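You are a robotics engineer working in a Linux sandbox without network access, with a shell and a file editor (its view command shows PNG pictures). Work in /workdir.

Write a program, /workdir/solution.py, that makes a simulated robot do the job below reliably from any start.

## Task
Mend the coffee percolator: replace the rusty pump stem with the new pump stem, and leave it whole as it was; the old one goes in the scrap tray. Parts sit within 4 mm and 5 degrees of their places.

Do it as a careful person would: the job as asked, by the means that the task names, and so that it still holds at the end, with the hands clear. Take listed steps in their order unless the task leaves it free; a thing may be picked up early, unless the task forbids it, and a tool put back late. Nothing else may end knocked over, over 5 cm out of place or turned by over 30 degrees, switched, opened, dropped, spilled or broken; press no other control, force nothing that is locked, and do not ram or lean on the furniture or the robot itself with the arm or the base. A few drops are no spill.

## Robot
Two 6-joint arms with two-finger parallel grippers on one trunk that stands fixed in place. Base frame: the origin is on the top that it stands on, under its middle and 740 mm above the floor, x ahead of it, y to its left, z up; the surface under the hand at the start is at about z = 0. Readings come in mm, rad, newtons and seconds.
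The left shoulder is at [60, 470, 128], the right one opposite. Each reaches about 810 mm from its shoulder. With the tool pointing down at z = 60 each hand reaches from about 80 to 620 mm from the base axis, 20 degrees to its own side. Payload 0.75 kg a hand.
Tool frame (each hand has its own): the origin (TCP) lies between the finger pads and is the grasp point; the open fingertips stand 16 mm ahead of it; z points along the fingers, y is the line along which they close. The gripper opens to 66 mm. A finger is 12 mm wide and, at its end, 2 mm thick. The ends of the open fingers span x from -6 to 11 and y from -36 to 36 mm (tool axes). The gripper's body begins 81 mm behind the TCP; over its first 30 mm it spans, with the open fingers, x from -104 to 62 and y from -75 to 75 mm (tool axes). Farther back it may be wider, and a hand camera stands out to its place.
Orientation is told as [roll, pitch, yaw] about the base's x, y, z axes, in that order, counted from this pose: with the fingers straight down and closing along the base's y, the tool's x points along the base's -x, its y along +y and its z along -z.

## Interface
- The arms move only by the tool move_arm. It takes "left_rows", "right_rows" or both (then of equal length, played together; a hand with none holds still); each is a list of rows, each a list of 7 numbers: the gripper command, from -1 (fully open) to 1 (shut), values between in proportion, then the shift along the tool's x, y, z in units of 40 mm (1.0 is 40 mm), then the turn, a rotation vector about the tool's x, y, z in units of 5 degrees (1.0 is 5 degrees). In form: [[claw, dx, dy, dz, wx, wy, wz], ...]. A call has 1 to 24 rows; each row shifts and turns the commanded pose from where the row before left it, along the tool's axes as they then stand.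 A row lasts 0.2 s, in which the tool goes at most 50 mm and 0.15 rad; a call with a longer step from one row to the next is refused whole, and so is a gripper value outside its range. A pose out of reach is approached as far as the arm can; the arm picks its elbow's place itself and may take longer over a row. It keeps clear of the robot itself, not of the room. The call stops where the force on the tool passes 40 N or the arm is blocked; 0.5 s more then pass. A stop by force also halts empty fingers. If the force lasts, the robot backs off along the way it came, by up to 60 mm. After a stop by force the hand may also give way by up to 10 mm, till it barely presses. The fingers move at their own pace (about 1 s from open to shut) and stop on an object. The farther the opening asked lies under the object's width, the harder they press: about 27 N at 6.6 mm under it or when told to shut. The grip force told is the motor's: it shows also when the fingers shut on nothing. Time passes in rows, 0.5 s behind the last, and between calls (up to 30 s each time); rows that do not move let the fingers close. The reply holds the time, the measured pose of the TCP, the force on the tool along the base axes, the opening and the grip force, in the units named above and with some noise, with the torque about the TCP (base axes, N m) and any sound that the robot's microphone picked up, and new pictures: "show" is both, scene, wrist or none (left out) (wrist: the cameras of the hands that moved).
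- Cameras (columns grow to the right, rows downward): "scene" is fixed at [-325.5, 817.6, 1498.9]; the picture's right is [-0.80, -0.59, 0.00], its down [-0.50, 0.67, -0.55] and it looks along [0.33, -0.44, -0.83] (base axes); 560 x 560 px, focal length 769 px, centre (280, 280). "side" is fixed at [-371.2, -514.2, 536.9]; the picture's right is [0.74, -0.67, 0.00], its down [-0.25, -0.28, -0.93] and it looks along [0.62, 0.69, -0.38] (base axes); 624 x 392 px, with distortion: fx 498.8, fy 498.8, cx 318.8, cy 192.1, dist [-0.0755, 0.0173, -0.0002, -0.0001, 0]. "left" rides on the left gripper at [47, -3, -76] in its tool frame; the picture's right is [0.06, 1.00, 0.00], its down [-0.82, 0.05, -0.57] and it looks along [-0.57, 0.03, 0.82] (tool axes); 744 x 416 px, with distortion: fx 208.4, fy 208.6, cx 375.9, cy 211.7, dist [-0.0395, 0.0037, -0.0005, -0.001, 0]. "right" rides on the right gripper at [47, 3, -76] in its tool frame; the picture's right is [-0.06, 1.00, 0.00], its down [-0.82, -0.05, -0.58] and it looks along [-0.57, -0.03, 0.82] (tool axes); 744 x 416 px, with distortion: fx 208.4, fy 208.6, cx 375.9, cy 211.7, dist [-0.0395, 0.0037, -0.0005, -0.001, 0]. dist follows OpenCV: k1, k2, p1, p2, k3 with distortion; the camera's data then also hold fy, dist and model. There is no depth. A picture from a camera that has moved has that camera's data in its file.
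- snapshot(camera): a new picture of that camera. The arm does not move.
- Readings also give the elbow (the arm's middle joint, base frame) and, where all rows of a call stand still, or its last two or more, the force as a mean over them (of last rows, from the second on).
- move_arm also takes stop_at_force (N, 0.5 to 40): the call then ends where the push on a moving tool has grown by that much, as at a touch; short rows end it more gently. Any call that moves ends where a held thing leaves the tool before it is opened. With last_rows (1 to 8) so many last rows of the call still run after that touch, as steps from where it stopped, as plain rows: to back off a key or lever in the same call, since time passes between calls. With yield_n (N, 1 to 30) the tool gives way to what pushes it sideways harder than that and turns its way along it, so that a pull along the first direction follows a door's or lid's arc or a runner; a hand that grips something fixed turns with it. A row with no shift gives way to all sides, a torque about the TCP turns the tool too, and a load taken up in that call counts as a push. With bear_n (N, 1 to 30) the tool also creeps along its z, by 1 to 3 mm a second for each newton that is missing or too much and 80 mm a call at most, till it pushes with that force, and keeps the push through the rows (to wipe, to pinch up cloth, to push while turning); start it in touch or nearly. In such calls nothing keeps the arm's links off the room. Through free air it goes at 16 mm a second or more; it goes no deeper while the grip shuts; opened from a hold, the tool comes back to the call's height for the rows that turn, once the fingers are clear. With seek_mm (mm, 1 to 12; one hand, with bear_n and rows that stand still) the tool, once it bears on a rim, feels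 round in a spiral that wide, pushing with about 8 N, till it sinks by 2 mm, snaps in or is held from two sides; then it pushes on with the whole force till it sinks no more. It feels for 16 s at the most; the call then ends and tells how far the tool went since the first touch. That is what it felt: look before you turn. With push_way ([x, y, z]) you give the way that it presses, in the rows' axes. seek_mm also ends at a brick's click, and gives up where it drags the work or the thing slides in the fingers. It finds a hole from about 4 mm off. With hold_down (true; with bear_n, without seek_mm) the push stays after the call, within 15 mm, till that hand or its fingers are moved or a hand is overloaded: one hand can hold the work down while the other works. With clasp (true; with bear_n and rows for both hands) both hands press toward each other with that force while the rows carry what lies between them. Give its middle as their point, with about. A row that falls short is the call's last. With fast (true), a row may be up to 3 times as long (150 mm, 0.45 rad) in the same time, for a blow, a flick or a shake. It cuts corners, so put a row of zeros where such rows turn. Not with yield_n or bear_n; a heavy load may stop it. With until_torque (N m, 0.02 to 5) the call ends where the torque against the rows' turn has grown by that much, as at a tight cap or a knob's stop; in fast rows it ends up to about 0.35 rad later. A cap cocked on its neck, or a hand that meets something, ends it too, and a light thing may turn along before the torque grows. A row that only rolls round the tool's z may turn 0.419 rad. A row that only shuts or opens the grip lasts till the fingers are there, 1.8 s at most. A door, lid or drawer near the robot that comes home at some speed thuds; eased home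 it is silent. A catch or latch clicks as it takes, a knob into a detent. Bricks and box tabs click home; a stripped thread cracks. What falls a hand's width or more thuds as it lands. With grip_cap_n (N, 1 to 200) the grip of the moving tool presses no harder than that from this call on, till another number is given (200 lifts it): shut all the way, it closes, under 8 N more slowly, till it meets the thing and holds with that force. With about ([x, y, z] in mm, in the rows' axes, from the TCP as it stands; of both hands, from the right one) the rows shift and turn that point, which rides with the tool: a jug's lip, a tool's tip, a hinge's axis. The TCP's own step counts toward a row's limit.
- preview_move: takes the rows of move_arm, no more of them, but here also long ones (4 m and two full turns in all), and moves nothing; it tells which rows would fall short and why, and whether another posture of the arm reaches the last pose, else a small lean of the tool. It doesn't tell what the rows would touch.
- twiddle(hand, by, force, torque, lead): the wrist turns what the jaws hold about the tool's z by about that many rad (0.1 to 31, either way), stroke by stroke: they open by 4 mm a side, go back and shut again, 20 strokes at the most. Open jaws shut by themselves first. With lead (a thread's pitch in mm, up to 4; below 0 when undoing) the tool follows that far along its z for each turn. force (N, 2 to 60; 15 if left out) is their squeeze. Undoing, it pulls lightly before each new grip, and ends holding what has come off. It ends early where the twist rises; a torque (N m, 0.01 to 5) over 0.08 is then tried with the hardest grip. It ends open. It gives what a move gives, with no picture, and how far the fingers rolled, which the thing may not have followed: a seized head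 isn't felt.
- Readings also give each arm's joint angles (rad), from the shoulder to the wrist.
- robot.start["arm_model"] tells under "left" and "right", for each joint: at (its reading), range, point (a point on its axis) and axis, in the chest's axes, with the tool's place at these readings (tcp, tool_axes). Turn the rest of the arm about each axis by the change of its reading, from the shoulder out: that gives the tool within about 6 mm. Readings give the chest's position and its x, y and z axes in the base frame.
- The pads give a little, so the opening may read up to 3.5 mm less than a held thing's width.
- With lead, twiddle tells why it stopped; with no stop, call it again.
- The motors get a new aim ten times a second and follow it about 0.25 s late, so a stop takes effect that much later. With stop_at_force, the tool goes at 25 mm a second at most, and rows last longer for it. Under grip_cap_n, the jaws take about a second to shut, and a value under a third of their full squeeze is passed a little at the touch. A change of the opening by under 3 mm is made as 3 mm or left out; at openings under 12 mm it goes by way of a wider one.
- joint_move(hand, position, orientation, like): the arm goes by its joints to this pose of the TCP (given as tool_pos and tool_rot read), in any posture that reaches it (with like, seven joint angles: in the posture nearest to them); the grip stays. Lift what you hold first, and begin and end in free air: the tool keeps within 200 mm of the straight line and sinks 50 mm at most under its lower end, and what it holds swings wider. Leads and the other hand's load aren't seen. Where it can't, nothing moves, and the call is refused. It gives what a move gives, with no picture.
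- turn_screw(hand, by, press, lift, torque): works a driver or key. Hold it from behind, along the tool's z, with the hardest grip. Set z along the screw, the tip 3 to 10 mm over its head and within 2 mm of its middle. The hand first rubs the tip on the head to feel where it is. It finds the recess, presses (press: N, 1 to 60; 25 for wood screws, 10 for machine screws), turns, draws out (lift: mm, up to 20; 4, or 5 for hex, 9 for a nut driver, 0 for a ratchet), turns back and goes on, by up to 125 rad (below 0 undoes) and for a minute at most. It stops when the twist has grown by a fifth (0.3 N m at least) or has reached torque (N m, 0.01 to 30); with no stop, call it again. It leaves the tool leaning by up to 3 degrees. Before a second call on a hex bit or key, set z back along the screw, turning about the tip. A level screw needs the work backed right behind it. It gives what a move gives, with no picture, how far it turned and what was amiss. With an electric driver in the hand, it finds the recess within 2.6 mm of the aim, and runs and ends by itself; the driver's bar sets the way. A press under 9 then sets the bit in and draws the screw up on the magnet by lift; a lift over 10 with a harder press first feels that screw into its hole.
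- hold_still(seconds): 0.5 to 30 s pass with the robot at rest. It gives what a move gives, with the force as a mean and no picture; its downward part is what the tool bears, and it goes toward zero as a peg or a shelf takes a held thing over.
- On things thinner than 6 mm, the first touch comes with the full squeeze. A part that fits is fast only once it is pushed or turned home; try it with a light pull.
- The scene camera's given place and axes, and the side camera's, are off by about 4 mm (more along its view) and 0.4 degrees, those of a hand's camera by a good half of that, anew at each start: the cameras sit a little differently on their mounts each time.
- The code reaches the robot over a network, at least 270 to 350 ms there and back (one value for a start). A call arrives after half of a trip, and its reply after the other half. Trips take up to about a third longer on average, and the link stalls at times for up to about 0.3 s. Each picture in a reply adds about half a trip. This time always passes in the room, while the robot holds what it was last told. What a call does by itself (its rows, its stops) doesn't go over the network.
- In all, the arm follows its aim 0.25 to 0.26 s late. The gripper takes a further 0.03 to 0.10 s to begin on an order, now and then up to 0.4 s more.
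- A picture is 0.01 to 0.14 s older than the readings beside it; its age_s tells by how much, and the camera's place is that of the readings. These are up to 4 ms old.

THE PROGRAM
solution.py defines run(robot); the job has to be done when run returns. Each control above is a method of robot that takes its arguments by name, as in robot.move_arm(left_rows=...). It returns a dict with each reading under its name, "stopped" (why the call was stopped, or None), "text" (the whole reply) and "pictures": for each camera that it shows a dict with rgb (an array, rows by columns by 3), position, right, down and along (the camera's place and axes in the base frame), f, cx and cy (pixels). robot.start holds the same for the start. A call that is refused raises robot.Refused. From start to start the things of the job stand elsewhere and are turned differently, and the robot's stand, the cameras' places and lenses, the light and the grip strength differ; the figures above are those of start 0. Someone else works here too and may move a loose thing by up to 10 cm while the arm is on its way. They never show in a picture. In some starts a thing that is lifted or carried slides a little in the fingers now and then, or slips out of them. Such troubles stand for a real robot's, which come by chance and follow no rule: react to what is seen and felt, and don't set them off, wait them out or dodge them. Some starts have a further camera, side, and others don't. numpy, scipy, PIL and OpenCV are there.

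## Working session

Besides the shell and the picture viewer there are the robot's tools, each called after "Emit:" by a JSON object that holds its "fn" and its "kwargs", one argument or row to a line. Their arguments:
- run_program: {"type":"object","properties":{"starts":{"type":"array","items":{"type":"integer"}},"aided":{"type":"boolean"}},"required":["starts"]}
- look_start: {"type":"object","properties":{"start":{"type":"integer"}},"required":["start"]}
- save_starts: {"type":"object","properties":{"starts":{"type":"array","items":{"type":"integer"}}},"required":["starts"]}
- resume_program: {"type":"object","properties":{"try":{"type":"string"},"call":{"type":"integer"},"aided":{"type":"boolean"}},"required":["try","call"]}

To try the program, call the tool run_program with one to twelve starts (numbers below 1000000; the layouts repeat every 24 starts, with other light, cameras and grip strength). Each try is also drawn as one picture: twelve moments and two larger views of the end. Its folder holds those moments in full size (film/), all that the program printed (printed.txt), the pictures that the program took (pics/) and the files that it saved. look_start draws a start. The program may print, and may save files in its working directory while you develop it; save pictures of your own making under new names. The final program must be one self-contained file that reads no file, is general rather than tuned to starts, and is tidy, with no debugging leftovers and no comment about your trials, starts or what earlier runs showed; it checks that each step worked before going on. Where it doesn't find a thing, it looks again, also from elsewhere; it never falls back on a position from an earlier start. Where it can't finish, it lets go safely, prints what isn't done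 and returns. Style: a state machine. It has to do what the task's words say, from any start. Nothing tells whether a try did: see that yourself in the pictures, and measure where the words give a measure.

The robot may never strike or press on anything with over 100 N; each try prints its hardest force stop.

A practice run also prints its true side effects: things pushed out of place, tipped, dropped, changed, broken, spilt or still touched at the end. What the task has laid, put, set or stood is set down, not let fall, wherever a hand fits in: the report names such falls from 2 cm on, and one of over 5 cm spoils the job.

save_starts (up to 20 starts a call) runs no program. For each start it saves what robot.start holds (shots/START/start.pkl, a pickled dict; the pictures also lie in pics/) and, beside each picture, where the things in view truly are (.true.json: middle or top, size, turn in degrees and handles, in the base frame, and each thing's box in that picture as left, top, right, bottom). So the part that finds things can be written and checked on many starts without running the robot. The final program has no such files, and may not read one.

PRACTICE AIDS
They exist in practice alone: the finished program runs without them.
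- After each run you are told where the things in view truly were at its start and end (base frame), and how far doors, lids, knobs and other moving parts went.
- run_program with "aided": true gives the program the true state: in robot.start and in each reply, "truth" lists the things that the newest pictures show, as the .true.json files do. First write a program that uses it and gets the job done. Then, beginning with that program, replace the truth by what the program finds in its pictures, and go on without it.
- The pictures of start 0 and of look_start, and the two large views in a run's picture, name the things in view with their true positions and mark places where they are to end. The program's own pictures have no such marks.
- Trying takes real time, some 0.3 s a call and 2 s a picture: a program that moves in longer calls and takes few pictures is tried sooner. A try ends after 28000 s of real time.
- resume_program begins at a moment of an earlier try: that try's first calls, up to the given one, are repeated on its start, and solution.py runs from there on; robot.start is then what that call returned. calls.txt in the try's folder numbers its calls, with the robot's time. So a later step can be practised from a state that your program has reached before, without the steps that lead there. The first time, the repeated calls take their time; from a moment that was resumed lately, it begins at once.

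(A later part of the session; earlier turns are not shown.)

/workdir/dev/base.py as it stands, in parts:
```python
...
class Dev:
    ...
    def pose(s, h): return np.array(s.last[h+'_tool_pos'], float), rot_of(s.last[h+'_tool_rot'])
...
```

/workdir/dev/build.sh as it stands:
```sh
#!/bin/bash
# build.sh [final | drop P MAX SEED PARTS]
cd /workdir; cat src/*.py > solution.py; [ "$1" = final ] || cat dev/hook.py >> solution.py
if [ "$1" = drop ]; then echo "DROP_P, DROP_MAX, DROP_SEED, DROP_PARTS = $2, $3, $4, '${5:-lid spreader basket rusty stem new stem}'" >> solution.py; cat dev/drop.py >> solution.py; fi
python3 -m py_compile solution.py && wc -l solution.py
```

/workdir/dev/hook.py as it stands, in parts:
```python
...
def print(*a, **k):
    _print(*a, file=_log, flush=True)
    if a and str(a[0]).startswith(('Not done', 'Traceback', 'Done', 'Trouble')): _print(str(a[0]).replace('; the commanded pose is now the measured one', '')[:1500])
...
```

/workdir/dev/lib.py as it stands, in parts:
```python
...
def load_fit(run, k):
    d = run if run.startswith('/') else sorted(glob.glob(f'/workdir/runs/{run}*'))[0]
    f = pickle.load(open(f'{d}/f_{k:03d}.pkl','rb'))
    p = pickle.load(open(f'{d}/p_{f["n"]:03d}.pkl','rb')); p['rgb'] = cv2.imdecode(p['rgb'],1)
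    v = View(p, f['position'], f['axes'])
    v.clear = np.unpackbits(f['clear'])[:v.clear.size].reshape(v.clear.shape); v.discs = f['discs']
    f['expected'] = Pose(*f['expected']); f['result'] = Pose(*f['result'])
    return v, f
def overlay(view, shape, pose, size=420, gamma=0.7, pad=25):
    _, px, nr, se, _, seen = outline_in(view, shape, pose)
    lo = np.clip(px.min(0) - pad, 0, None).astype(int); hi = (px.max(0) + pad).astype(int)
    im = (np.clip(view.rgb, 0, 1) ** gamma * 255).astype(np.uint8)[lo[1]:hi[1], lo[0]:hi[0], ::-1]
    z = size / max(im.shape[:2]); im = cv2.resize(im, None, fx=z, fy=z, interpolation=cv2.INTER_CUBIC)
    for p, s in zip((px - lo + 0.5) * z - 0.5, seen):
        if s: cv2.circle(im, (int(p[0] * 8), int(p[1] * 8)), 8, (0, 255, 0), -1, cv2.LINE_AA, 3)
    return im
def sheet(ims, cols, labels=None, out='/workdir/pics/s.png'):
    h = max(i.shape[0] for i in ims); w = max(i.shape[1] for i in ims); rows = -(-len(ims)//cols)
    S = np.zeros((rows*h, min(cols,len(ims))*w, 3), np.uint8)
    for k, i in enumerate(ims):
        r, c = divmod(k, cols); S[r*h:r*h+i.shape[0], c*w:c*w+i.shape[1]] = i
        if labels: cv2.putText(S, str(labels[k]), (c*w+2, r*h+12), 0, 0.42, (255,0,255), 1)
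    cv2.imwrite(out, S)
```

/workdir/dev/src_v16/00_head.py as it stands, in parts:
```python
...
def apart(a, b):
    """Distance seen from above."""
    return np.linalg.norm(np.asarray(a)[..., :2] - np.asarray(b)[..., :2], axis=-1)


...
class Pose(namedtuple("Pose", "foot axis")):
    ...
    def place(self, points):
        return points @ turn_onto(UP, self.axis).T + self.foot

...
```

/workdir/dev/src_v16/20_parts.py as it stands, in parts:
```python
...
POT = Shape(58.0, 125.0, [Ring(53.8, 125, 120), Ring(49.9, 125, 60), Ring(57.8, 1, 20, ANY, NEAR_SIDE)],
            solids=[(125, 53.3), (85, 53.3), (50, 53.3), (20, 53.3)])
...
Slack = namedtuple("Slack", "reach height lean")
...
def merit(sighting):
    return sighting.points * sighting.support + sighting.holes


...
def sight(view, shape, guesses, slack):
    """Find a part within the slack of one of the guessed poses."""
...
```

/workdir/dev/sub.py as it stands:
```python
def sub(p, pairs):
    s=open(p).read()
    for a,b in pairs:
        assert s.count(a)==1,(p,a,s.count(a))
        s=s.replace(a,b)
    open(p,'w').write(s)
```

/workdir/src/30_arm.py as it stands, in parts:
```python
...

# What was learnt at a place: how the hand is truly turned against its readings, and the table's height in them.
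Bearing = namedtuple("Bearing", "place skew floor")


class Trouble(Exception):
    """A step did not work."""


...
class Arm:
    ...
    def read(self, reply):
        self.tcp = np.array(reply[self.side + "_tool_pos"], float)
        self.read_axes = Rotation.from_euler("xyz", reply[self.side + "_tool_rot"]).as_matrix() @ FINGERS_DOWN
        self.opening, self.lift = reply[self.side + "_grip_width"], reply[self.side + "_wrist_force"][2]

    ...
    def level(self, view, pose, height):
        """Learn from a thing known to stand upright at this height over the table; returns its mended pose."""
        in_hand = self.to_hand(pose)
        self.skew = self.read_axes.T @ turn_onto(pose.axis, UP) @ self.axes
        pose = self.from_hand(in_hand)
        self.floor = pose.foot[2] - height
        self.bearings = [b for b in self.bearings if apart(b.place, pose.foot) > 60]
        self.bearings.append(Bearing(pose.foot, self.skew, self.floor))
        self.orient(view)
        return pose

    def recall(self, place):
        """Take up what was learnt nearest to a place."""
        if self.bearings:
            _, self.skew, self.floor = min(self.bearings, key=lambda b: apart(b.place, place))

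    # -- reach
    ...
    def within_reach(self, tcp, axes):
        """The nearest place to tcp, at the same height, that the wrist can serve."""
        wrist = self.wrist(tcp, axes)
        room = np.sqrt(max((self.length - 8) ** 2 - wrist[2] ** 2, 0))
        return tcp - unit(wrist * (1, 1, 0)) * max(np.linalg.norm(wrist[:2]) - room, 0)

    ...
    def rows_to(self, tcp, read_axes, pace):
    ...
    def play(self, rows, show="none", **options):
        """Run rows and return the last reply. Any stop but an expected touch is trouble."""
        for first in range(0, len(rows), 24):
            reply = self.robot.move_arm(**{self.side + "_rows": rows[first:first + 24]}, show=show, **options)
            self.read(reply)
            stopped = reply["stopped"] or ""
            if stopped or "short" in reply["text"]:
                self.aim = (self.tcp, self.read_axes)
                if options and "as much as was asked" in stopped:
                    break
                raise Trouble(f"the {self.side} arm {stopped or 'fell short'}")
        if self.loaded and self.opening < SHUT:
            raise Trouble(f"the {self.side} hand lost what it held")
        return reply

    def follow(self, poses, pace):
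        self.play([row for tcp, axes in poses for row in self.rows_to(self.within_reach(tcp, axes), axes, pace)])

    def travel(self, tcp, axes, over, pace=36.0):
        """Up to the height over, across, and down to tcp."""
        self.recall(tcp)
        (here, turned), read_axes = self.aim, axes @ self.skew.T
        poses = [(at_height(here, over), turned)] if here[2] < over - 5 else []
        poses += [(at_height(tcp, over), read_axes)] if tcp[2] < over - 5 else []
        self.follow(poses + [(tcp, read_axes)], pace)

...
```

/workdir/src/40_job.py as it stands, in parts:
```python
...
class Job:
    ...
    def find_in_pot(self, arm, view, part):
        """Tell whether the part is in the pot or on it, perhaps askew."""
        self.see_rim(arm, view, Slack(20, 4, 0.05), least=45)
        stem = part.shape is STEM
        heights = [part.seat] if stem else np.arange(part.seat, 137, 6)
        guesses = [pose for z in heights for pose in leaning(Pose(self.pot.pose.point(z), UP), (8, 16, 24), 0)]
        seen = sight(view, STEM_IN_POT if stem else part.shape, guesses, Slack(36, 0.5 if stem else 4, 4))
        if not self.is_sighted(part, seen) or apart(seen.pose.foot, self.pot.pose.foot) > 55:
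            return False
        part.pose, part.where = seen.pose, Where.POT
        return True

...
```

```bash
cd /workdir; sed -n '308,385p' runs/017_start43/log.txt | sed -E "s/\('(rusty|scrap|coffespre|percolid)[a-z]*', \[[-0-9, ]*\], [0-9]+\),? ?//g; s/ rot \[[^]]*\]//; s/ +/ /g; s/ d \[[^]]*\]//" | cut -c1-130
```

```text
 !! move_arm ['stopped in row 14 (right hand)']
 c209 t406.8 r n16 tcp [251.4 13.5 110.2] lag [0. 0. 0.] F [ -4.6 -10.9 -3.2] w 8.1 skew [-1.4 0.7]
 c210 t408.3 r n2 tcp [251.9 12.4 110.5] lag [ 0.5 -1.1 0.3] F [ -4.6 -11.7 -3.4] w 24.1 skew [-1.4 0.7]
 c211 t410.3 r n5 tcp [252.4 14.1 168.4] lag [ 1. 0.6 -11.1] F [ 1.5 6.4 -5.1] w 24.1 skew [-1.4 0.7]
 TRUE [('percopot', [252, 4, 63], 0), ('pumpstem', [250, 11, 63], 0), ('coffebask', [449, 360, 20], 0), ]
>> INSPECT new stem right tilt 10 spot [450. 360. 0.]
 #086 pic66 POT r8 g1 sup 0.99 n 151 h 0 foot [251.6 13.2 0.8] lean [0.1 0.3]
 #087 pic66 STEM_IN_POT r10 g1 sup 0.93 n 71 h 0 foot [252.5 12.8 4.9] lean [-0.5 -0.1]
 TRUE [('percopot', [252, 4, 63], 0), ('pumpstem', [250, 11, 63], 0), ('coffebask', [449, 360, 20], 0), ]
>> TAKE basket left tilt 10 spot [450. 360. 0.]
 c213 t416.1 r n16 tcp [ 288.4 -472.5 314.5] lag [-1.5 -2.6 -3.5] F [-4. 0.5 -7.3] w 24.1 skew [-1.4 0.7]
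 c214 t418.8 l n9 tcp [449.1 360. 153.4] lag [0.3 0.5 3.4] F [0.9 0.5 4.4] w 34.1 skew [-0.1 1.3]
 #088 pic67 BASKET r50 g1 sup 0.92 n 181 h 173 foot [448.4 359.4 0.6] lean [-0.1 -0. ]
 c216 t422.6 l n7 tcp [448.4 358.2 86.7] lag [ 0.1 -0.8 2.7] F [0.6 0.2 4. ] w 34.1 skew [-0.1 1.4]
 #089 pic68 BASKET r10 g1 sup 0.95 n 154 h 155 foot [448.7 359.7 0.8] lean [ 0. -0.1]
 c218 t425.5 l n3 tcp [448.5 358.1 63.6] lag [-0.1 -2.3 3.2] F [ 1.2 -0.4 4.8] w 34.1 skew [0. 1.3]
 #090 pic69 BASKET r10 g1 sup 0.95 n 142 h 134 foot [448.8 359.7 1. ] lean [-0. -0.]
 c220 t428.1 l n2 tcp [448.8 359.1 50.3] lag [-0.2 -2.8 2.5] F [ 1.5 -1.1 3.8] w 34.1 skew [0. 1.3]
 c221 t429.1 l n1 tcp [448.9 359.7 44.3] lag [-0.1 -2.7 2.7] F [ 1.2 -1.3 5.1] w 34.1 skew [0. 1.3]
 c222 t430.2 l n1 tcp [448.1 359.9 41. ] lag [-0.8 -2.5 2.5] F [ 1.3 -0.6 5. ] w 34.1 skew [0. 1.3]
 c223 t431.9 l n2 tcp [448.2 360.1 40.1] lag [-0.7 -2.3 1.6] F [ 2.2 -0.1 5.3] w 15.9 skew [0. 1.3]
 c224 t435.1 l n12 tcp [447.9 360.2 187.9] lag [ -1. -2.2 -12.1] F [ 2.3 -0.3 -6.4] w 15.9 skew [0. 1.3]
 #091 pic70 BASKET r4 g1 sup 0.96 n 109 h 89 foot [448.1 360.1 149.5] lean [ 1. -0.2]
 TRUE [('percopot', [252, 4, 63], 0), ('pumpstem', [250, 11, 63], 0), ('coffebask', [449, 361, 169], 1), ]
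>> FIT basket left tilt 10 spot [450. 360. 0.]
 c226 t440.6 l n16 tcp [248.5 17.3 196.8] lag [-3. 2.4 -2.5] F [-6.4 14.5 -5.4] w 15.9 skew [-0.2 0.7]
 #092 pic71 BASKET r4 g1 sup 0.93 n 105 h 90 foot [248. 16. 157.5] lean [ 0.4 -1. ]
 #093 pic71 POT r25 g1 sup 0.92 n 66 h 0 foot [247.3 8.2 -0.3] lean [-0. 0.]
 c228 t444.1 l n5 tcp [293.1 35. 195.3] lag [-2.8 1.8 -4. ] F [-7. 13.4 -5.3] w 15.9 skew [-0.2 0.7]
 #094 pic72 BASKET r4 g1 sup 0.95 n 107 h 90 foot [293.1 34.5 155.9] lean [ 0.5 -0.9]
 #095 pic72 POT r25 g1 sup 0.97 n 97 h 0 foot [247.7 10.2 -0. ] lean [0. 0.]
 c230 t448.4 l n10 tcp [204.5 -2.6 193. ] lag [-2.6 0.7 -6.3] F [ 0.2 0. -1.1] w 15.9 skew [-0.2 0.7]
 #096 pic73 BASKET r4 g1 sup 0.96 n 107 h 90 foot [204.5 -2.6 153.8] lean [ 0.7 -1.2]
 #097 pic73 POT r25 g1 sup 0.95 n 83 h 0 foot [247.8 6.9 -0.3] lean [-0. 0.]
 c232 t451.7 l n5 tcp [247.3 9.1 195.9] lag [-3. 1.3 -3.4] F [-6.5 14.8 -6.1] w 15.9 skew [-0.2 0.7]
 c233 t452.9 l n2 tcp [249.1 6.7 183.7] lag [-0.9 0.2 -4.2] F [ 3.3 -7.2 4. ] w 15.9 skew [-0.2 0.7]
 c234 t453.9 l n1 tcp [246.4 7. 175.4] lag [-1.5 -0.3 -7.2] F [ 5.4 -10.8 3.4] w 15.9 skew [-0.2 0.7]
 #098 pic74 BASKET r4 g1 sup 0.93 n 105 h 90 foot [246.5 6.7 135.2] lean [ 0.1 -0.6]
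 #099 pic74 POT r4 g1 sup 0.85 n 75 h 0 foot [247.9 8.3 0.1] lean [-0. 0.]
 c236 t456.3 l n1 tcp [246.2 6.7 170. ] lag [-2.7 -0.7 -6. ] F [ 3.7 -11. 3. ] w 15.9 skew [-0.2 0.7]
 c237 t457.4 l n1 tcp [246.3 7.7 164.7] lag [-3.6 -0.4 -7. ] F [ 4.2 -9.9 3.2] w 15.9 skew [-0.2 0.7]
 c238 t458.4 l n1 tcp [247. 7.8 164.3] lag [-3.8 0.1 -7.2] F [ 0.1 -1.8 -0.6] w 15.9 skew [-0.2 0.7]
 !! move_arm ['stopped in row 3 (left hand): ']
 c239 t459.8 l n5 tcp [247.6 7.1 162.4] lag [0. 0. 0.] F [ 0. -1.3 -1.2] w 15.9 skew [-0.2 0.7]
 TRUE [('percopot', [252, 4, 63], 0), ('pumpstem', [250, 11, 63], 0), ('coffebask', [251, 10, 142], 1), ]
Trouble at FIT: the basket did not find the stem
>> RECOVER basket left tilt 10 spot [450. 360. 0.]
 c240 t461.1 l n2 tcp [247.5 7.4 162.5] lag [-0.1 0.3 0.1] F [-0.1 -1. -2.4] w 15.9 skew [-0.2 0.7]
 c241 t462.5 l n3 tcp [247.4 8.6 195.5] lag [-0.2 1.5 -3.8] F [-3.1 5.2 -5.7] w 15.9 skew [-0.2 0.7]
 #100 pic75 BASKET r4 g1 sup 0.92 n 104 h 89 foot [247.7 8.4 156.8] lean [ 0.2 -0.7]
 TRUE [('percopot', [252, 4, 63], 0), ('pumpstem', [250, 11, 63], 0), ('coffebask', [250, 11, 176], 1), ]
>> FIT basket left tilt 10 spot [450. 360. 0.]
 c243 t465.0 l n1 tcp [248.5 8.4 194.9] lag [ 0.9 -0.8 -4.4] F [ 6.2 -16.1 3.1] w 15.9 skew [-0.2 0.7]
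 #101 pic76 BASKET r4 g1 sup 0.92 n 104 h 93 foot [248.7 8.2 155.7] lean [ 0.1 -0.7]
 #102 pic76 POT r25 g1 sup 0.90 n 79 h 0 foot [247.9 8.3 -0.1] lean [-0. 0.]
 c245 t467.9 l n2 tcp [248.8 8. 182.2] lag [ 2.5 -0.2 -6.2] F [ 8.7 -17.8 2.2] w 15.9 skew [-0.2 0.7]
 c246 t468.9 l n1 tcp [248. 8.6 178.4] lag [ 3.2 1. -5.5] F [ 7.5 -17. 2.2] w 15.9 skew [-0.2 0.7]
 c247 t470.0 l n1 tcp [246.8 7.5 177.4] lag [ 2.7 1.1 -4.2] F [ 6.7 -14. 1.9] w 15.9 skew [-0.2 0.7]
 c248 t471.1 l n1 tcp [246.8 7.6 177.5] lag [ 2.3 1.1 -2.8] F [ 3.7 -7.4 1. ] w 15.9 skew [-0.2 0.7]
 c249 t472.1 l n1 tcp [247. 6.6 177.5] lag [ 2. 0.2 -1.4] F [ 5.2 -11.8 3.1] w 15.9 skew [-0.2 0.7]
 c250 t473.1 l n1 tcp [246.9 7.3 174.5] lag [ 1.7 -0.3 -3. ] F [ 5.9 -14.7 3.1] w 15.9 skew [-0.2 0.7]
 #103 pic77 BASKET r4 g1 sup 0.92 n 104 h 93 foot [247.1 6.6 135.3] lean [-0. 0.]
 #104 pic77 POT r4 g1 sup 0.83 n 74 h 0 foot [248. 8.4 0.2] lean [-0. 0.]
 c252 t475.7 l n1 tcp [246.3 7.9 168.3] lag [ 0.7 -0. -2.7] F [ 5.5 -13.8 3.3] w 15.9 skew [-0.2 0.7]
 c253 t476.8 l n1 tcp [247.2 7. 167.4] lag [ 0.6 -0.7 -0.2] F [ 4. -9.5 3.7] w 15.9 skew [-0.2 0.7]
 c254 t477.8 l n1 tcp [247. 7.7 164. ] lag [ 0.4 -0.9 -0.7] F [ 4.8 -11.6 2.9] w 15.9 skew [-0.2 0.7]
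 c255 t479.6 l n5 tcp [246.6 8.1 153.1] lag [ 0. -0.5 1.4] F [ 3.7 -8.9 2.9] w 15.9 skew [-0.2 0.7]
 c256 t481.1 l n3 tcp [247.8 9.4 132.5] lag [ 0.2 -0.6 7.6] F [ 0.1 -0.7 4. ] w 15.9 skew [-0.2 0.7]
 c257 t482.3 l n2 tcp [247.4 10.2 116.3] lag [ 0.3 -0.4 8. ] F [ 0.7 -2.1 4.1] w 15.9 skew [-0.2 0.7]
 c258 t483.3 l n1 tcp [247.7 9.7 107.9] lag [ 0.6 -0.7 8. ] F [ 0. -0.9 3.8] w 15.9 skew [-0.2 0.7]
 c259 t484.4 l n1 tcp [247.5 10.3 103.9] lag [ 0.7 -0.4 8.2] F [ 0.3 -1.1 4.3] w 15.9 skew [-0.2 0.7]
 c260 t485.4 l n1 tcp [247.6 9.7 102. ] lag [ 0.9 -0.8 7.8] F [-0.2 -1.4 4.5] w 15.9 skew [-0.2 0.7]
 !! move_arm ['stopped in row 4 (left hand): ']
 c261 t487.0 l n7 tcp [247.4 10.2 100.2] lag [0. 0. 0.] F [-2.5 6.7 -2.3] w 15.9 skew [-0.2 0.7]
 c262 t489.1 l n2 tcp [247.9 10.5 100.2] lag [0.5 0.3 0. ] F [ 2.3 -2. 0.4] w 31.9 skew [-0.2 0.7]
 c263 t490.8 l n4 tcp [246.4 11.8 143.9] lag [ -1. 1.6 -12.1] F [ 0.5 -2.5 -6.7] w 31.9 skew [-0.2 0.7]
 TRUE [('percopot', [252, 4, 63], 0), ('pumpstem', [250, 12, 63], 0), ('coffebask', [250, 13, 80], 0), ]
>> INSPECT basket left tilt 10 spot [450. 360. 0.]
```

```bash
cd /workdir; cat > /tmp/v.py <<'E'
exec(open('/workdir/dev/lib.py').read())
v,f=load_fit('017_start39',45)
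ims=[overlay(v,POT,f['result'],560,pad=60)]
r=sight(v,POT,[f['expected']],Slack(10,2,2)); print(r, merit(r))
ims.append(overlay(v,POT,r.pose,560,pad=60))
r=sight(v,POT,[f['expected']],Slack(*f['slack'])); print(r, merit(r))
sheet(ims,2)
E
python3 /tmp/v.py
```

```text
Sighting(pose=Pose(foot=array([  80.98, -159.58,    4.57]), axis=array([0.17, 0.02, 0.98])), support=np.float64(0.6260869565217392), points=72, holes=0) 45.07826086956522
Sighting(pose=Pose(foot=array([  90.6 , -162.67,   -2.54]), axis=array([0.11, 0.05, 0.99])), support=np.float64(0.95), points=114, holes=0) 108.3
```

View /workdir/pics/s.png

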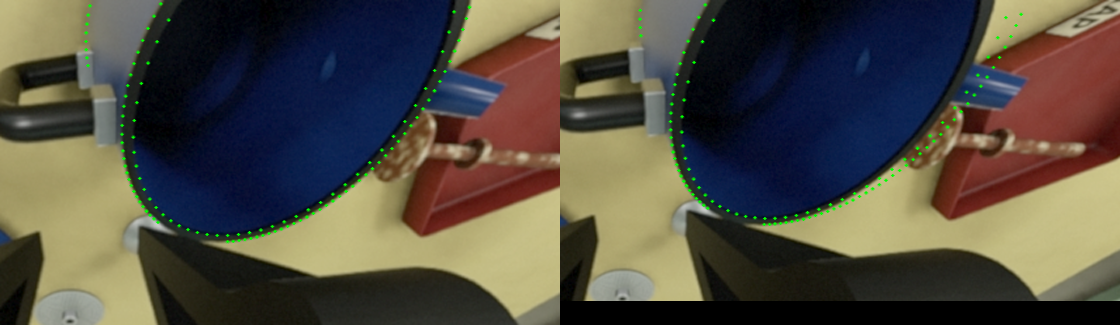

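```bash
cd /workdir; grep -h -m2 "short by" runs/017_start44/log.txt | cut -c1-400; grep -n "short" runs/017_start44/calls.txt | head -3 | cut -c1-600; cat > /tmp/p.py <<'E'
import sys; sys.path.insert(0,'/workdir/dev')
from sub import sub
sub('/workdir/src/30_arm.py', [
("""# What was learnt at a place: how the hand is truly turned against its readings, and the table's height in them.
Bearing = namedtuple("Bearing", "place skew floor")


class Trouble(Exception):
    \"\"\"A step did not work.\"\"\"
""", """
class Bearing(namedtuple("Bearing", "place axes skew floor")):
    \"\"\"What was learnt in one posture: how the hand is truly turned against its readings, and the table's height.\"\"\"

    def distance(self, place, axes):
        return apart(self.place, place) + 100 * np.linalg.norm(self.axes - axes)


class Trouble(Exception):
    \"\"\"A step did not work.\"\"\"


class Short(Trouble):
    \"\"\"An arm did not get all the way.\"\"\"
"""),
("""        self.bearings = [b for b in self.bearings if apart(b.place, pose.foot) > 60]
        self.bearings.append(Bearing(pose.foot, self.skew, self.floor))
""", """        self.bearings = [b for b in self.bearings if b.distance(pose.foot, self.axes) > 80]
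        self.bearings.append(Bearing(pose.foot, self.axes, self.skew, self.floor))
"""),
("""    def recall(self, place):
        \"\"\"Take up what was learnt nearest to a place.\"\"\"
        if self.bearings:
            _, self.skew, self.floor = min(self.bearings, key=lambda b: apart(b.place, place))
""", """    def recall(self, place, axes):
        \"\"\"Take up what was learnt in the posture most like this one.\"\"\"
        if self.bearings:
            _, _, self.skew, self.floor = min(self.bearings, key=lambda b: b.distance(place, axes))
"""),
("self.recall(tcp)", "self.recall(tcp, axes)"),
("""                raise Trouble(f"the {self.side} arm {stopped or 'fell short'}")
""", """                raise (Trouble if stopped else Short)(f"the {self.side} arm {stopped or 'fell short'}")
"""),
("""        self.play([row for tcp, axes in poses for row in self.rows_to(self.within_reach(tcp, axes), axes, pace)])
""", """        rows = [row for tcp, axes in poses for row in self.rows_to(self.within_reach(tcp, axes), axes, pace)]
        tcp, read_axes = self.aim
        try:
            self.play(rows)
        except Short:
            if np.linalg.norm(self.tcp - tcp) > 25 or np.linalg.norm(self.read_axes - read_axes) > 0.18:
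                raise
"""),
])
sub('/workdir/src/40_job.py', [
("apart(seen.pose.foot, self.pot.pose.foot) > 55:", "apart(seen.pose.foot, self.pot.pose.foot) > (32 if stem else 55):"),
])
E
python3 /tmp/p.py; grep -c "commanded pose is now" runs/017_start44/log.txt; grep -h "out of reach" -A0 runs/017_start44/log.txt | head -2; sed -n 1,5p runs/017_start44/calls.txt | cut -c1-200
```

```text
   !! move_arm ['left hand out of reach, approached as far as the arm can: row 7 (row 7: joint 5 at its end (1 is at the shoulder); short by 4.0 mm and 0.0 rad)']
   !! move_arm ['left hand out of reach, approached as far as the arm can: row 1 (row 1: joint 5 at its end (1 is at the shoulder); short by 4.0 mm and 0.0 rad)']
0
   !! move_arm ['left hand out of reach, approached as far as the arm can: row 7 (row 7: joint 5 at its end (1 is at the shoulder); short by 4.0 mm and 0.0 rad)']
--
1 0.9 s move_arm
2 2.3 s move_arm
3 5.4 s move_arm
4 8.5 s move_arm
5 8.9 s snapshot
```

```bash
cd /workdir; grep -n -E "^  c12[2-9]|^  c13[0-9]|!!|^>>" runs/017_start44/log.txt | sed -n '/c122/,/c139/p' | sed -E 's/ +/ /g; s/ skew.*//' | cut -c1-190; grep -rh "out of reach" runs/00*/log.txt runs/00*/printed.txt 2>/dev/null | cut -c1-420 | head -5
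```

```text
178: c122 t242.4 l n1 tcp [282.2 243.3 14.6] lag [-0.6 0.4 -2.6] F [ 3.8 -1.9 -3.8] w 30.0 rot [ 0. 0.2 -0. ]
179: c123 t244.5 l n2 tcp [281.5 242.4 15.3] lag [-1.3 -0.5 -1.9] F [ 5.3 -2.7 0.4] w 8.0 rot [-0. 0.3 -0. ]
180: c124 t246.4 l n5 tcp [279.1 244.9 69.6] lag [-3.7 2. -5.7] F [ 1.4 -1. -7.4] w 8.0 rot [ 0.5 1. -0.2]
181: !! move_arm ['left hand out of reach, approached as far as the arm can: row 7 (row 7: joint 5 at its end (1 is at the shoulder); short by 4.0 mm and 0.0 rad)']
182: c125 t248.7 l n17 tcp [281.1 244.3 229.2] lag [0. 0. 0.] F [ 0.8 -0.9 -6.6] w 8.0 rot [0. 0. 0.]
185:>> RECOVER rusty stem left tilt 10 spot [430. 350. 0.]
186: c126 t249.9 l n2 tcp [281.3 244.3 229.9] lag [0.2 0. 0.7] F [ 0.6 -0.9 -6. ] w 8.0 rot [-0. -0. 0.]
187: !! move_arm ['left hand out of reach, approached as far as the arm can: row 1 (row 1: joint 5 at its end (1 is at the shoulder); short by 4.0 mm and 0.0 rad)']
188: c127 t251.0 l n1 tcp [281. 244.4 230.6] lag [0. 0. 0.] F [ 3.4 -1.9 -6.1] w 8.0 rot [0. 0. 0.]
191:>> RECOVER rusty stem left tilt 10 spot [430. 350. 0.]
192: c128 t252.3 l n2 tcp [280.9 244.5 231. ] lag [-0.1 0.1 0.4] F [ 3.8 -2.7 -5.4] w 8.0 rot [0. 0. 0.]
193: c129 t253.4 l n1 tcp [280. 244.6 234. ] lag [-1. 0.2 -0.2] F [ 6.4 -5.8 -2.8] w 8.0 rot [-0.3 -0.3 0.2]
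195:>> STAND rusty stem left tilt 10 spot [430. 350. 0.]
196: !! move_arm ['left hand out of reach, approached as far as the arm can: row 1 (row 1: joint 5 at its end (1 is at the shoulder); short by 7.0 mm and 0.0 rad)']
197: c131 t256.1 l n13 tcp [279.7 244.5 235.2] lag [0. 0. 0.] F [ 6.2 -4. -2.3] w 8.0 rot [0. 0. 0.]
200:>> RECOVER rusty stem left tilt 10 spot [430. 350. 0.]
201: c132 t257.3 l n2 tcp [279.7 244.5 235.4] lag [0. 0. 0.2] F [ 5.6 -3.5 -2.1] w 8.0 rot [0. 0. 0.]
203:>> STAND rusty stem left tilt 10 spot [430. 350. 0.]
204: c134 t261.9 l n11 tcp [419.2 461.1 240.7] lag [-0.8 1.1 0.7] F [12.1 -0.7 4.1] w 8.0 rot [-1.2 0.3 0.3]
205: c135 t265.4 l n13 tcp [420.3 461.6 108.4] lag [0.5 1. 8.9] F [ 1.1 -1.1 3.5] w 8.0 rot [-1.5 -1.2 0.9]
206: !! move_arm ['stopped in row 15 (left hand):']
207: c136 t269.2 l n15 tcp [423.6 457.7 71.2] lag [0. 0. 0.] F [ 2.1 0.4 -2.2] w 8.0 rot [0. 0. 0.]
208: c137 t270.9 l n2 tcp [422.8 458. 70.1] lag [-0.8 0.3 -1.1] F [ 2.9 -1.6 -2.9] w 30.4 rot [-0.1 0.4 -0.1]
209: c138 t273.0 l n6 tcp [383.6 447.1 106. ] lag [ 1. -0.8 -0.6] F [ 8.8 -1.3 -3.2] w 30.4 rot [-0.1 0.3 0.1]
210: c139 t275.9 l n10 tcp [381.7 449. 233.8] lag [-0.9 1.1 -6.2] F [ 1.2 -0.2 -6.6] w 30.4 rot [0.2 1. 0. ]
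```

```bash
cd /workdir; cat > /tmp/p.py <<'E'
import sys; sys.path.insert(0,'/workdir/dev')
from sub import sub
sub('/workdir/src/30_arm.py', [
("""        rows = [row for tcp, axes in poses for row in self.rows_to(self.within_reach(tcp, axes), axes, pace)]
        tcp, read_axes = self.aim
        try:
            self.play(rows)
        except Short:
            if np.linalg.norm(self.tcp - tcp) > 25 or np.linalg.norm(self.read_axes - read_axes) > 0.18:
                raise
""", """        \"\"\"Go through the poses; one that the arm only just falls short of counts as passed.\"\"\"
        poses = [(self.within_reach(tcp, axes), axes) for tcp, axes in poses]
        while poses:
            try:
                self.play([row for tcp, axes in poses for row in self.rows_to(tcp, axes, pace)])
                return
            except Short:
                near = [np.linalg.norm(self.tcp - tcp) < 30 and np.linalg.norm(self.read_axes - axes) < 0.2
                        for tcp, axes in poses]
                if not any(near):
                    raise
                poses = poses[near.index(True) + 1:]
"""),
])
E
python3 /tmp/p.py; dev/build.sh drop 0.5 2 0 "lid spreader basket"
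```

```text
1598 solution.py
```

Emit:
{"fn": "run_program", "kwargs": {
  "starts": [47,48,49,50,51,52,53,54],
  "aided": true
}}

```text
start 47: the program ran to its end; ended at 511 s after 278 calls; force stops 0; side effects: none; picture: runs/018_start47/film.png
truly, at the start (base frame, mm): percolator pot middle [178.0, -63.0, 63.0], turned -77.0 degrees; pump stem middle [345.0, -13.0, 59.0], turned -101.0 degrees; percolator lid middle [176.0, -55.0, 143.0], turned -77.0 degrees; perc scrap top [183.0, 198.0, 4.0], turned -102.0 degrees; leaflet middle [524.0, 46.0, 133.0], turned -81.0 degrees; scrap tray middle [183.0, 198.0, 15.0], turned -102.0 degrees
truly, at the end (base frame, mm): percolator pot middle [178.0, -63.0, 63.0], turned -77.0 degrees; pump stem middle [177.0, -55.0, 63.0], turned -91.0 degrees; coffee basket middle [178.0, -54.0, 80.0], turned -74.0 degrees; coffee spreader middle [178.0, -55.0, 108.0], turned -141.0 degrees; percolator lid middle [176.0, -55.0, 143.0], turned -76.0 degrees; rusty pump stem middle [186.0, 193.0, 63.0], turned -66.0 degrees; perc scrap top [183.0, 198.0, 4.0], turned -102.0 degrees; scrap tray middle [183.0, 198.0, 15.0], turned -102.0 degrees
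Trouble at PARK: dropped on purpose
Trouble at FIT: dropped on purpose
Trouble at FIT: the pot is not where it was
Trouble at FIT: the pot is not where it was
Done: the percolator is mended.

start 48: the program ran to its end; ended at 363 s after 214 calls; force stops 0; side effects: none; picture: runs/018_start48/film.png
truly, at the start (base frame, mm): percolator pot middle [225.0, -14.0, 63.0], turned -22.0 degrees; pump stem middle [336.0, -171.0, 59.0], turned 172.0 degrees; percolator lid middle [218.0, -11.0, 143.0], turned -22.0 degrees; perc scrap top [129.0, 211.0, 4.0], turned -89.0 degrees; leaflet middle [515.0, 109.0, 133.0], turned -93.0 degrees; scrap tray middle [129.0, 211.0, 15.0], turned -89.0 degrees
truly, at the end (base frame, mm): percolator pot middle [225.0, -14.0, 63.0], turned -22.0 degrees; pump stem middle [218.0, -11.0, 63.0], turned -161.0 degrees; coffee basket middle [218.0, -12.0, 80.0], turned -24.0 degrees; coffee spreader middle [218.0, -10.0, 108.0], turned -23.0 degrees; percolator lid middle [218.0, -10.0, 143.0], turned -50.0 degrees; rusty pump stem middle [135.0, 209.0, 63.0], turned -29.0 degrees; perc scrap top [129.0, 211.0, 4.0], turned -89.0 degrees; scrap tray middle [129.0, 211.0, 15.0], turned -89.0 degrees
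Trouble at PARK: dropped on purpose
Trouble at PARK: dropped on purpose
Done: the percolator is mended.

start 49: the program ran to its end; ended at 422 s after 240 calls; force stops 0; side effects: none; picture: runs/018_start49/film.png
truly, at the start (base frame, mm): percolator pot middle [142.0, -75.0, 63.0], turned -81.0 degrees; pump stem middle [347.0, -188.0, 59.0], turned 172.0 degrees; percolator lid middle [141.0, -67.0, 143.0], turned -81.0 degrees; perc scrap top [161.0, 190.0, 4.0], turned -92.0 degrees; scrap tray middle [161.0, 190.0, 15.0], turned -92.0 degrees
truly, at the end (base frame, mm): percolator pot middle [142.0, -76.0, 63.0], turned -81.0 degrees; pump stem middle [141.0, -68.0, 63.0], turned -151.0 degrees; coffee spreader middle [140.0, -68.0, 108.0], turned -143.0 degrees; percolator lid middle [139.0, -67.0, 143.0], turned -82.0 degrees; rusty pump stem middle [165.0, 188.0, 63.0], turned -74.0 degrees; perc scrap top [161.0, 190.0, 4.0], turned -92.0 degrees; scrap tray middle [161.0, 190.0, 15.0], turned -92.0 degrees
Trouble at PARK: dropped on purpose
Trouble at FIT: dropped on purpose
Done: the percolator is mended.

start 50: the program ran to its end; ended at 926 s after 526 calls; force stops 0; side effects: none; picture: runs/018_start50/film.png
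truly, at the start (base frame, mm): percolator pot middle [290.0, 9.0, 63.0], turned -130.0 degrees; pump stem middle [284.0, -158.0, 59.0], turned 2.0 degrees; percolator lid middle [295.0, 15.0, 143.0], turned -130.0 degrees; perc scrap top [372.0, 236.0, 4.0], turned -76.0 degrees; scrap tray middle [372.0, 236.0, 15.0], turned -76.0 degrees; leaflet middle [650.0, -19.0, 133.0], turned -107.0 degrees
truly, at the end (base frame, mm): percolator pot middle [288.0, 16.0, 63.0], turned -128.0 degrees; pump stem middle [293.0, 22.0, 63.0], turned 14.0 degrees; percolator lid middle [293.0, 21.0, 143.0], turned -139.0 degrees; rusty pump stem middle [373.0, 231.0, 63.0], turned -108.0 degrees; perc scrap top [372.0, 236.0, 4.0], turned -76.0 degrees; scrap tray middle [372.0, 236.0, 15.0], turned -76.0 degrees
Trouble at PARK: dropped on purpose
Trouble at PARK: dropped on purpose
Trouble at FIT: the basket did not find the stem
Trouble at FIT: the left hand does not get down
Trouble at TAKE: the basket is not where it was
Trouble at TAKE: the left arm stopped in row 10 (left hand): the held thing left the tool
Trouble at FIT: the basket did not find the stem
Trouble at FIT: the basket did not find the stem
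Trouble at TAKE: the left arm stopped in row 6 (left hand): the held thing left the tool
Done: the percolator is mended.

start 51: the program ran to its end; ended at 417 s after 159 calls; force stops 0; side effects: none; picture: runs/018_start51/film.png
truly, at the start (base frame, mm): percolator pot middle [176.0, -33.0, 63.0], turned -100.0 degrees; pump stem middle [363.0, -29.0, 59.0], turned 134.0 degrees; percolator lid middle [178.0, -25.0, 143.0], turned -100.0 degrees; perc scrap top [237.0, 257.0, 4.0], turned -112.0 degrees; scrap tray middle [237.0, 257.0, 15.0], turned -112.0 degrees; leaflet middle [592.0, 46.0, 133.0], turned -107.0 degrees
truly, at the end (base frame, mm): percolator pot middle [176.0, -33.0, 63.0], turned -100.0 degrees; pump stem middle [363.0, -29.0, 59.0], turned 134.0 degrees; coffee basket middle [178.0, -25.0, 80.0], turned -103.0 degrees; coffee spreader middle [270.0, -78.0, 9.0], turned -164.0 degrees; percolator lid middle [245.0, -143.0, 25.0], turned -118.0 degrees; rusty pump stem middle [178.0, -26.0, 63.0], turned -100.0 degrees; perc scrap top [237.0, 257.0, 4.0], turned -112.0 degrees; scrap tray middle [237.0, 257.0, 15.0], turned -112.0 degrees
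Trouble at PARK: dropped on purpose
Trouble at PARK: dropped on purpose
Trouble at GATHER: the spreader cannot be picked up as it seems to lie
Trouble at TAKE: the spreader is not where it was
Trouble at TAKE: the spreader is not where it was
Trouble at GATHER: the spreader got away from the fingers
Trouble at GATHER: the spreader cannot be picked up as it seems to lie
Trouble at GATHER: the spreader cannot be picked up as it seems to lie
Not done: the rusty stem is not in the scrap tray; the new stem is not in its place; the basket is not in its place; the spreader is not in its place; the lid is not in its place

start 52: the program ran to its end; ended at 489 s after 152 calls; force stops 0; side effects: none; picture: runs/018_start52/film.png
truly, at the start (base frame, mm): percolator pot middle [157.0, 3.0, 63.0], turned -87.0 degrees; pump stem middle [302.0, -144.0, 59.0], turned -168.0 degrees; percolator lid middle [156.0, 11.0, 143.0], turned -87.0 degrees; perc scrap top [212.0, 247.0, 4.0], turned -88.0 degrees; scrap tray middle [212.0, 247.0, 15.0], turned -88.0 degrees; leaflet middle [628.0, 129.0, 133.0], turned -73.0 degrees
truly, at the end (base frame, mm): 
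Trouble at PARK: dropped on purpose
Trouble at GATHER: the basket cannot be picked up as it seems to lie
Trouble at GATHER: the basket cannot be picked up as it seems to lie
Trouble at GATHER: the basket cannot be picked up as it seems to lie
Trouble at GATHER: the basket cannot be picked up as it seems to lie
Trouble at GATHER: the basket cannot be picked up as it seems to lie
Trouble at GATHER: the basket cannot be picked up as it seems to lie
Trouble at GATHER: the basket cannot be picked up as it seems to lie
Not done: the rusty stem is not in the scrap tray; the new stem is not in its place; the basket is not in its place; the spreader is not in its place; the lid is not in its place

start 53: the program ran to its end; ended at 444 s after 253 calls; force stops 0; side effects: none; picture: runs/018_start53/film.png
truly, at the start (base frame, mm): percolator pot middle [173.0, -4.0, 63.0], turned -157.0 degrees; pump stem middle [195.0, -265.0, 59.0], turned -178.0 degrees; percolator lid middle [180.0, 0.0, 143.0], turned -157.0 degrees; perc scrap top [94.0, 230.0, 4.0], turned -99.0 degrees; leaflet middle [461.0, 58.0, 133.0], turned -99.0 degrees; scrap tray middle [94.0, 230.0, 15.0], turned -99.0 degrees
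truly, at the end (base frame, mm): percolator pot middle [173.0, -3.0, 63.0], turned -157.0 degrees; percolator lid middle [181.0, 0.0, 143.0], turned -154.0 degrees; rusty pump stem middle [88.0, 226.0, 63.0], turned -157.0 degrees; perc scrap top [94.0, 230.0, 4.0], turned -99.0 degrees; scrap tray middle [94.0, 230.0, 15.0], turned -99.0 degrees
Trouble at PARK: dropped on purpose
Trouble at PARK: dropped on purpose
Trouble at TAKE: the left arm stopped in row 9 (left hand): the held thing left the tool
Trouble at FIT: the basket did not find the stem
Done: the percolator is mended.

start 54: the program ran to its end; ended at 453 s after 250 calls; force stops 0; side effects: none; picture: runs/018_start54/film.png
truly, at the start (base frame, mm): percolator pot middle [289.0, -121.0, 63.0], turned -80.0 degrees; pump stem middle [142.0, -46.0, 59.0], turned 29.0 degrees; percolator lid middle [288.0, -113.0, 143.0], turned -80.0 degrees; perc scrap top [288.0, 205.0, 4.0], turned -99.0 degrees; scrap tray middle [288.0, 205.0, 15.0], turned -99.0 degrees; leaflet middle [532.0, 111.0, 133.0], turned -91.0 degrees
truly, at the end (base frame, mm): percolator pot middle [289.0, -121.0, 63.0], turned -80.0 degrees; pump stem middle [288.0, -114.0, 63.0], turned 38.0 degrees; coffee basket middle [288.0, -115.0, 80.0], turned -80.0 degrees; percolator lid middle [288.0, -114.0, 143.0], turned -82.0 degrees; rusty pump stem middle [286.0, 196.0, 63.0], turned -33.0 degrees; perc scrap top [288.0, 205.0, 4.0], turned -99.0 degrees; scrap tray middle [288.0, 205.0, 15.0], turned -99.0 degrees
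Trouble at PARK: dropped on purpose
Trouble at PARK: dropped on purpose
Done: the percolator is mended.
```

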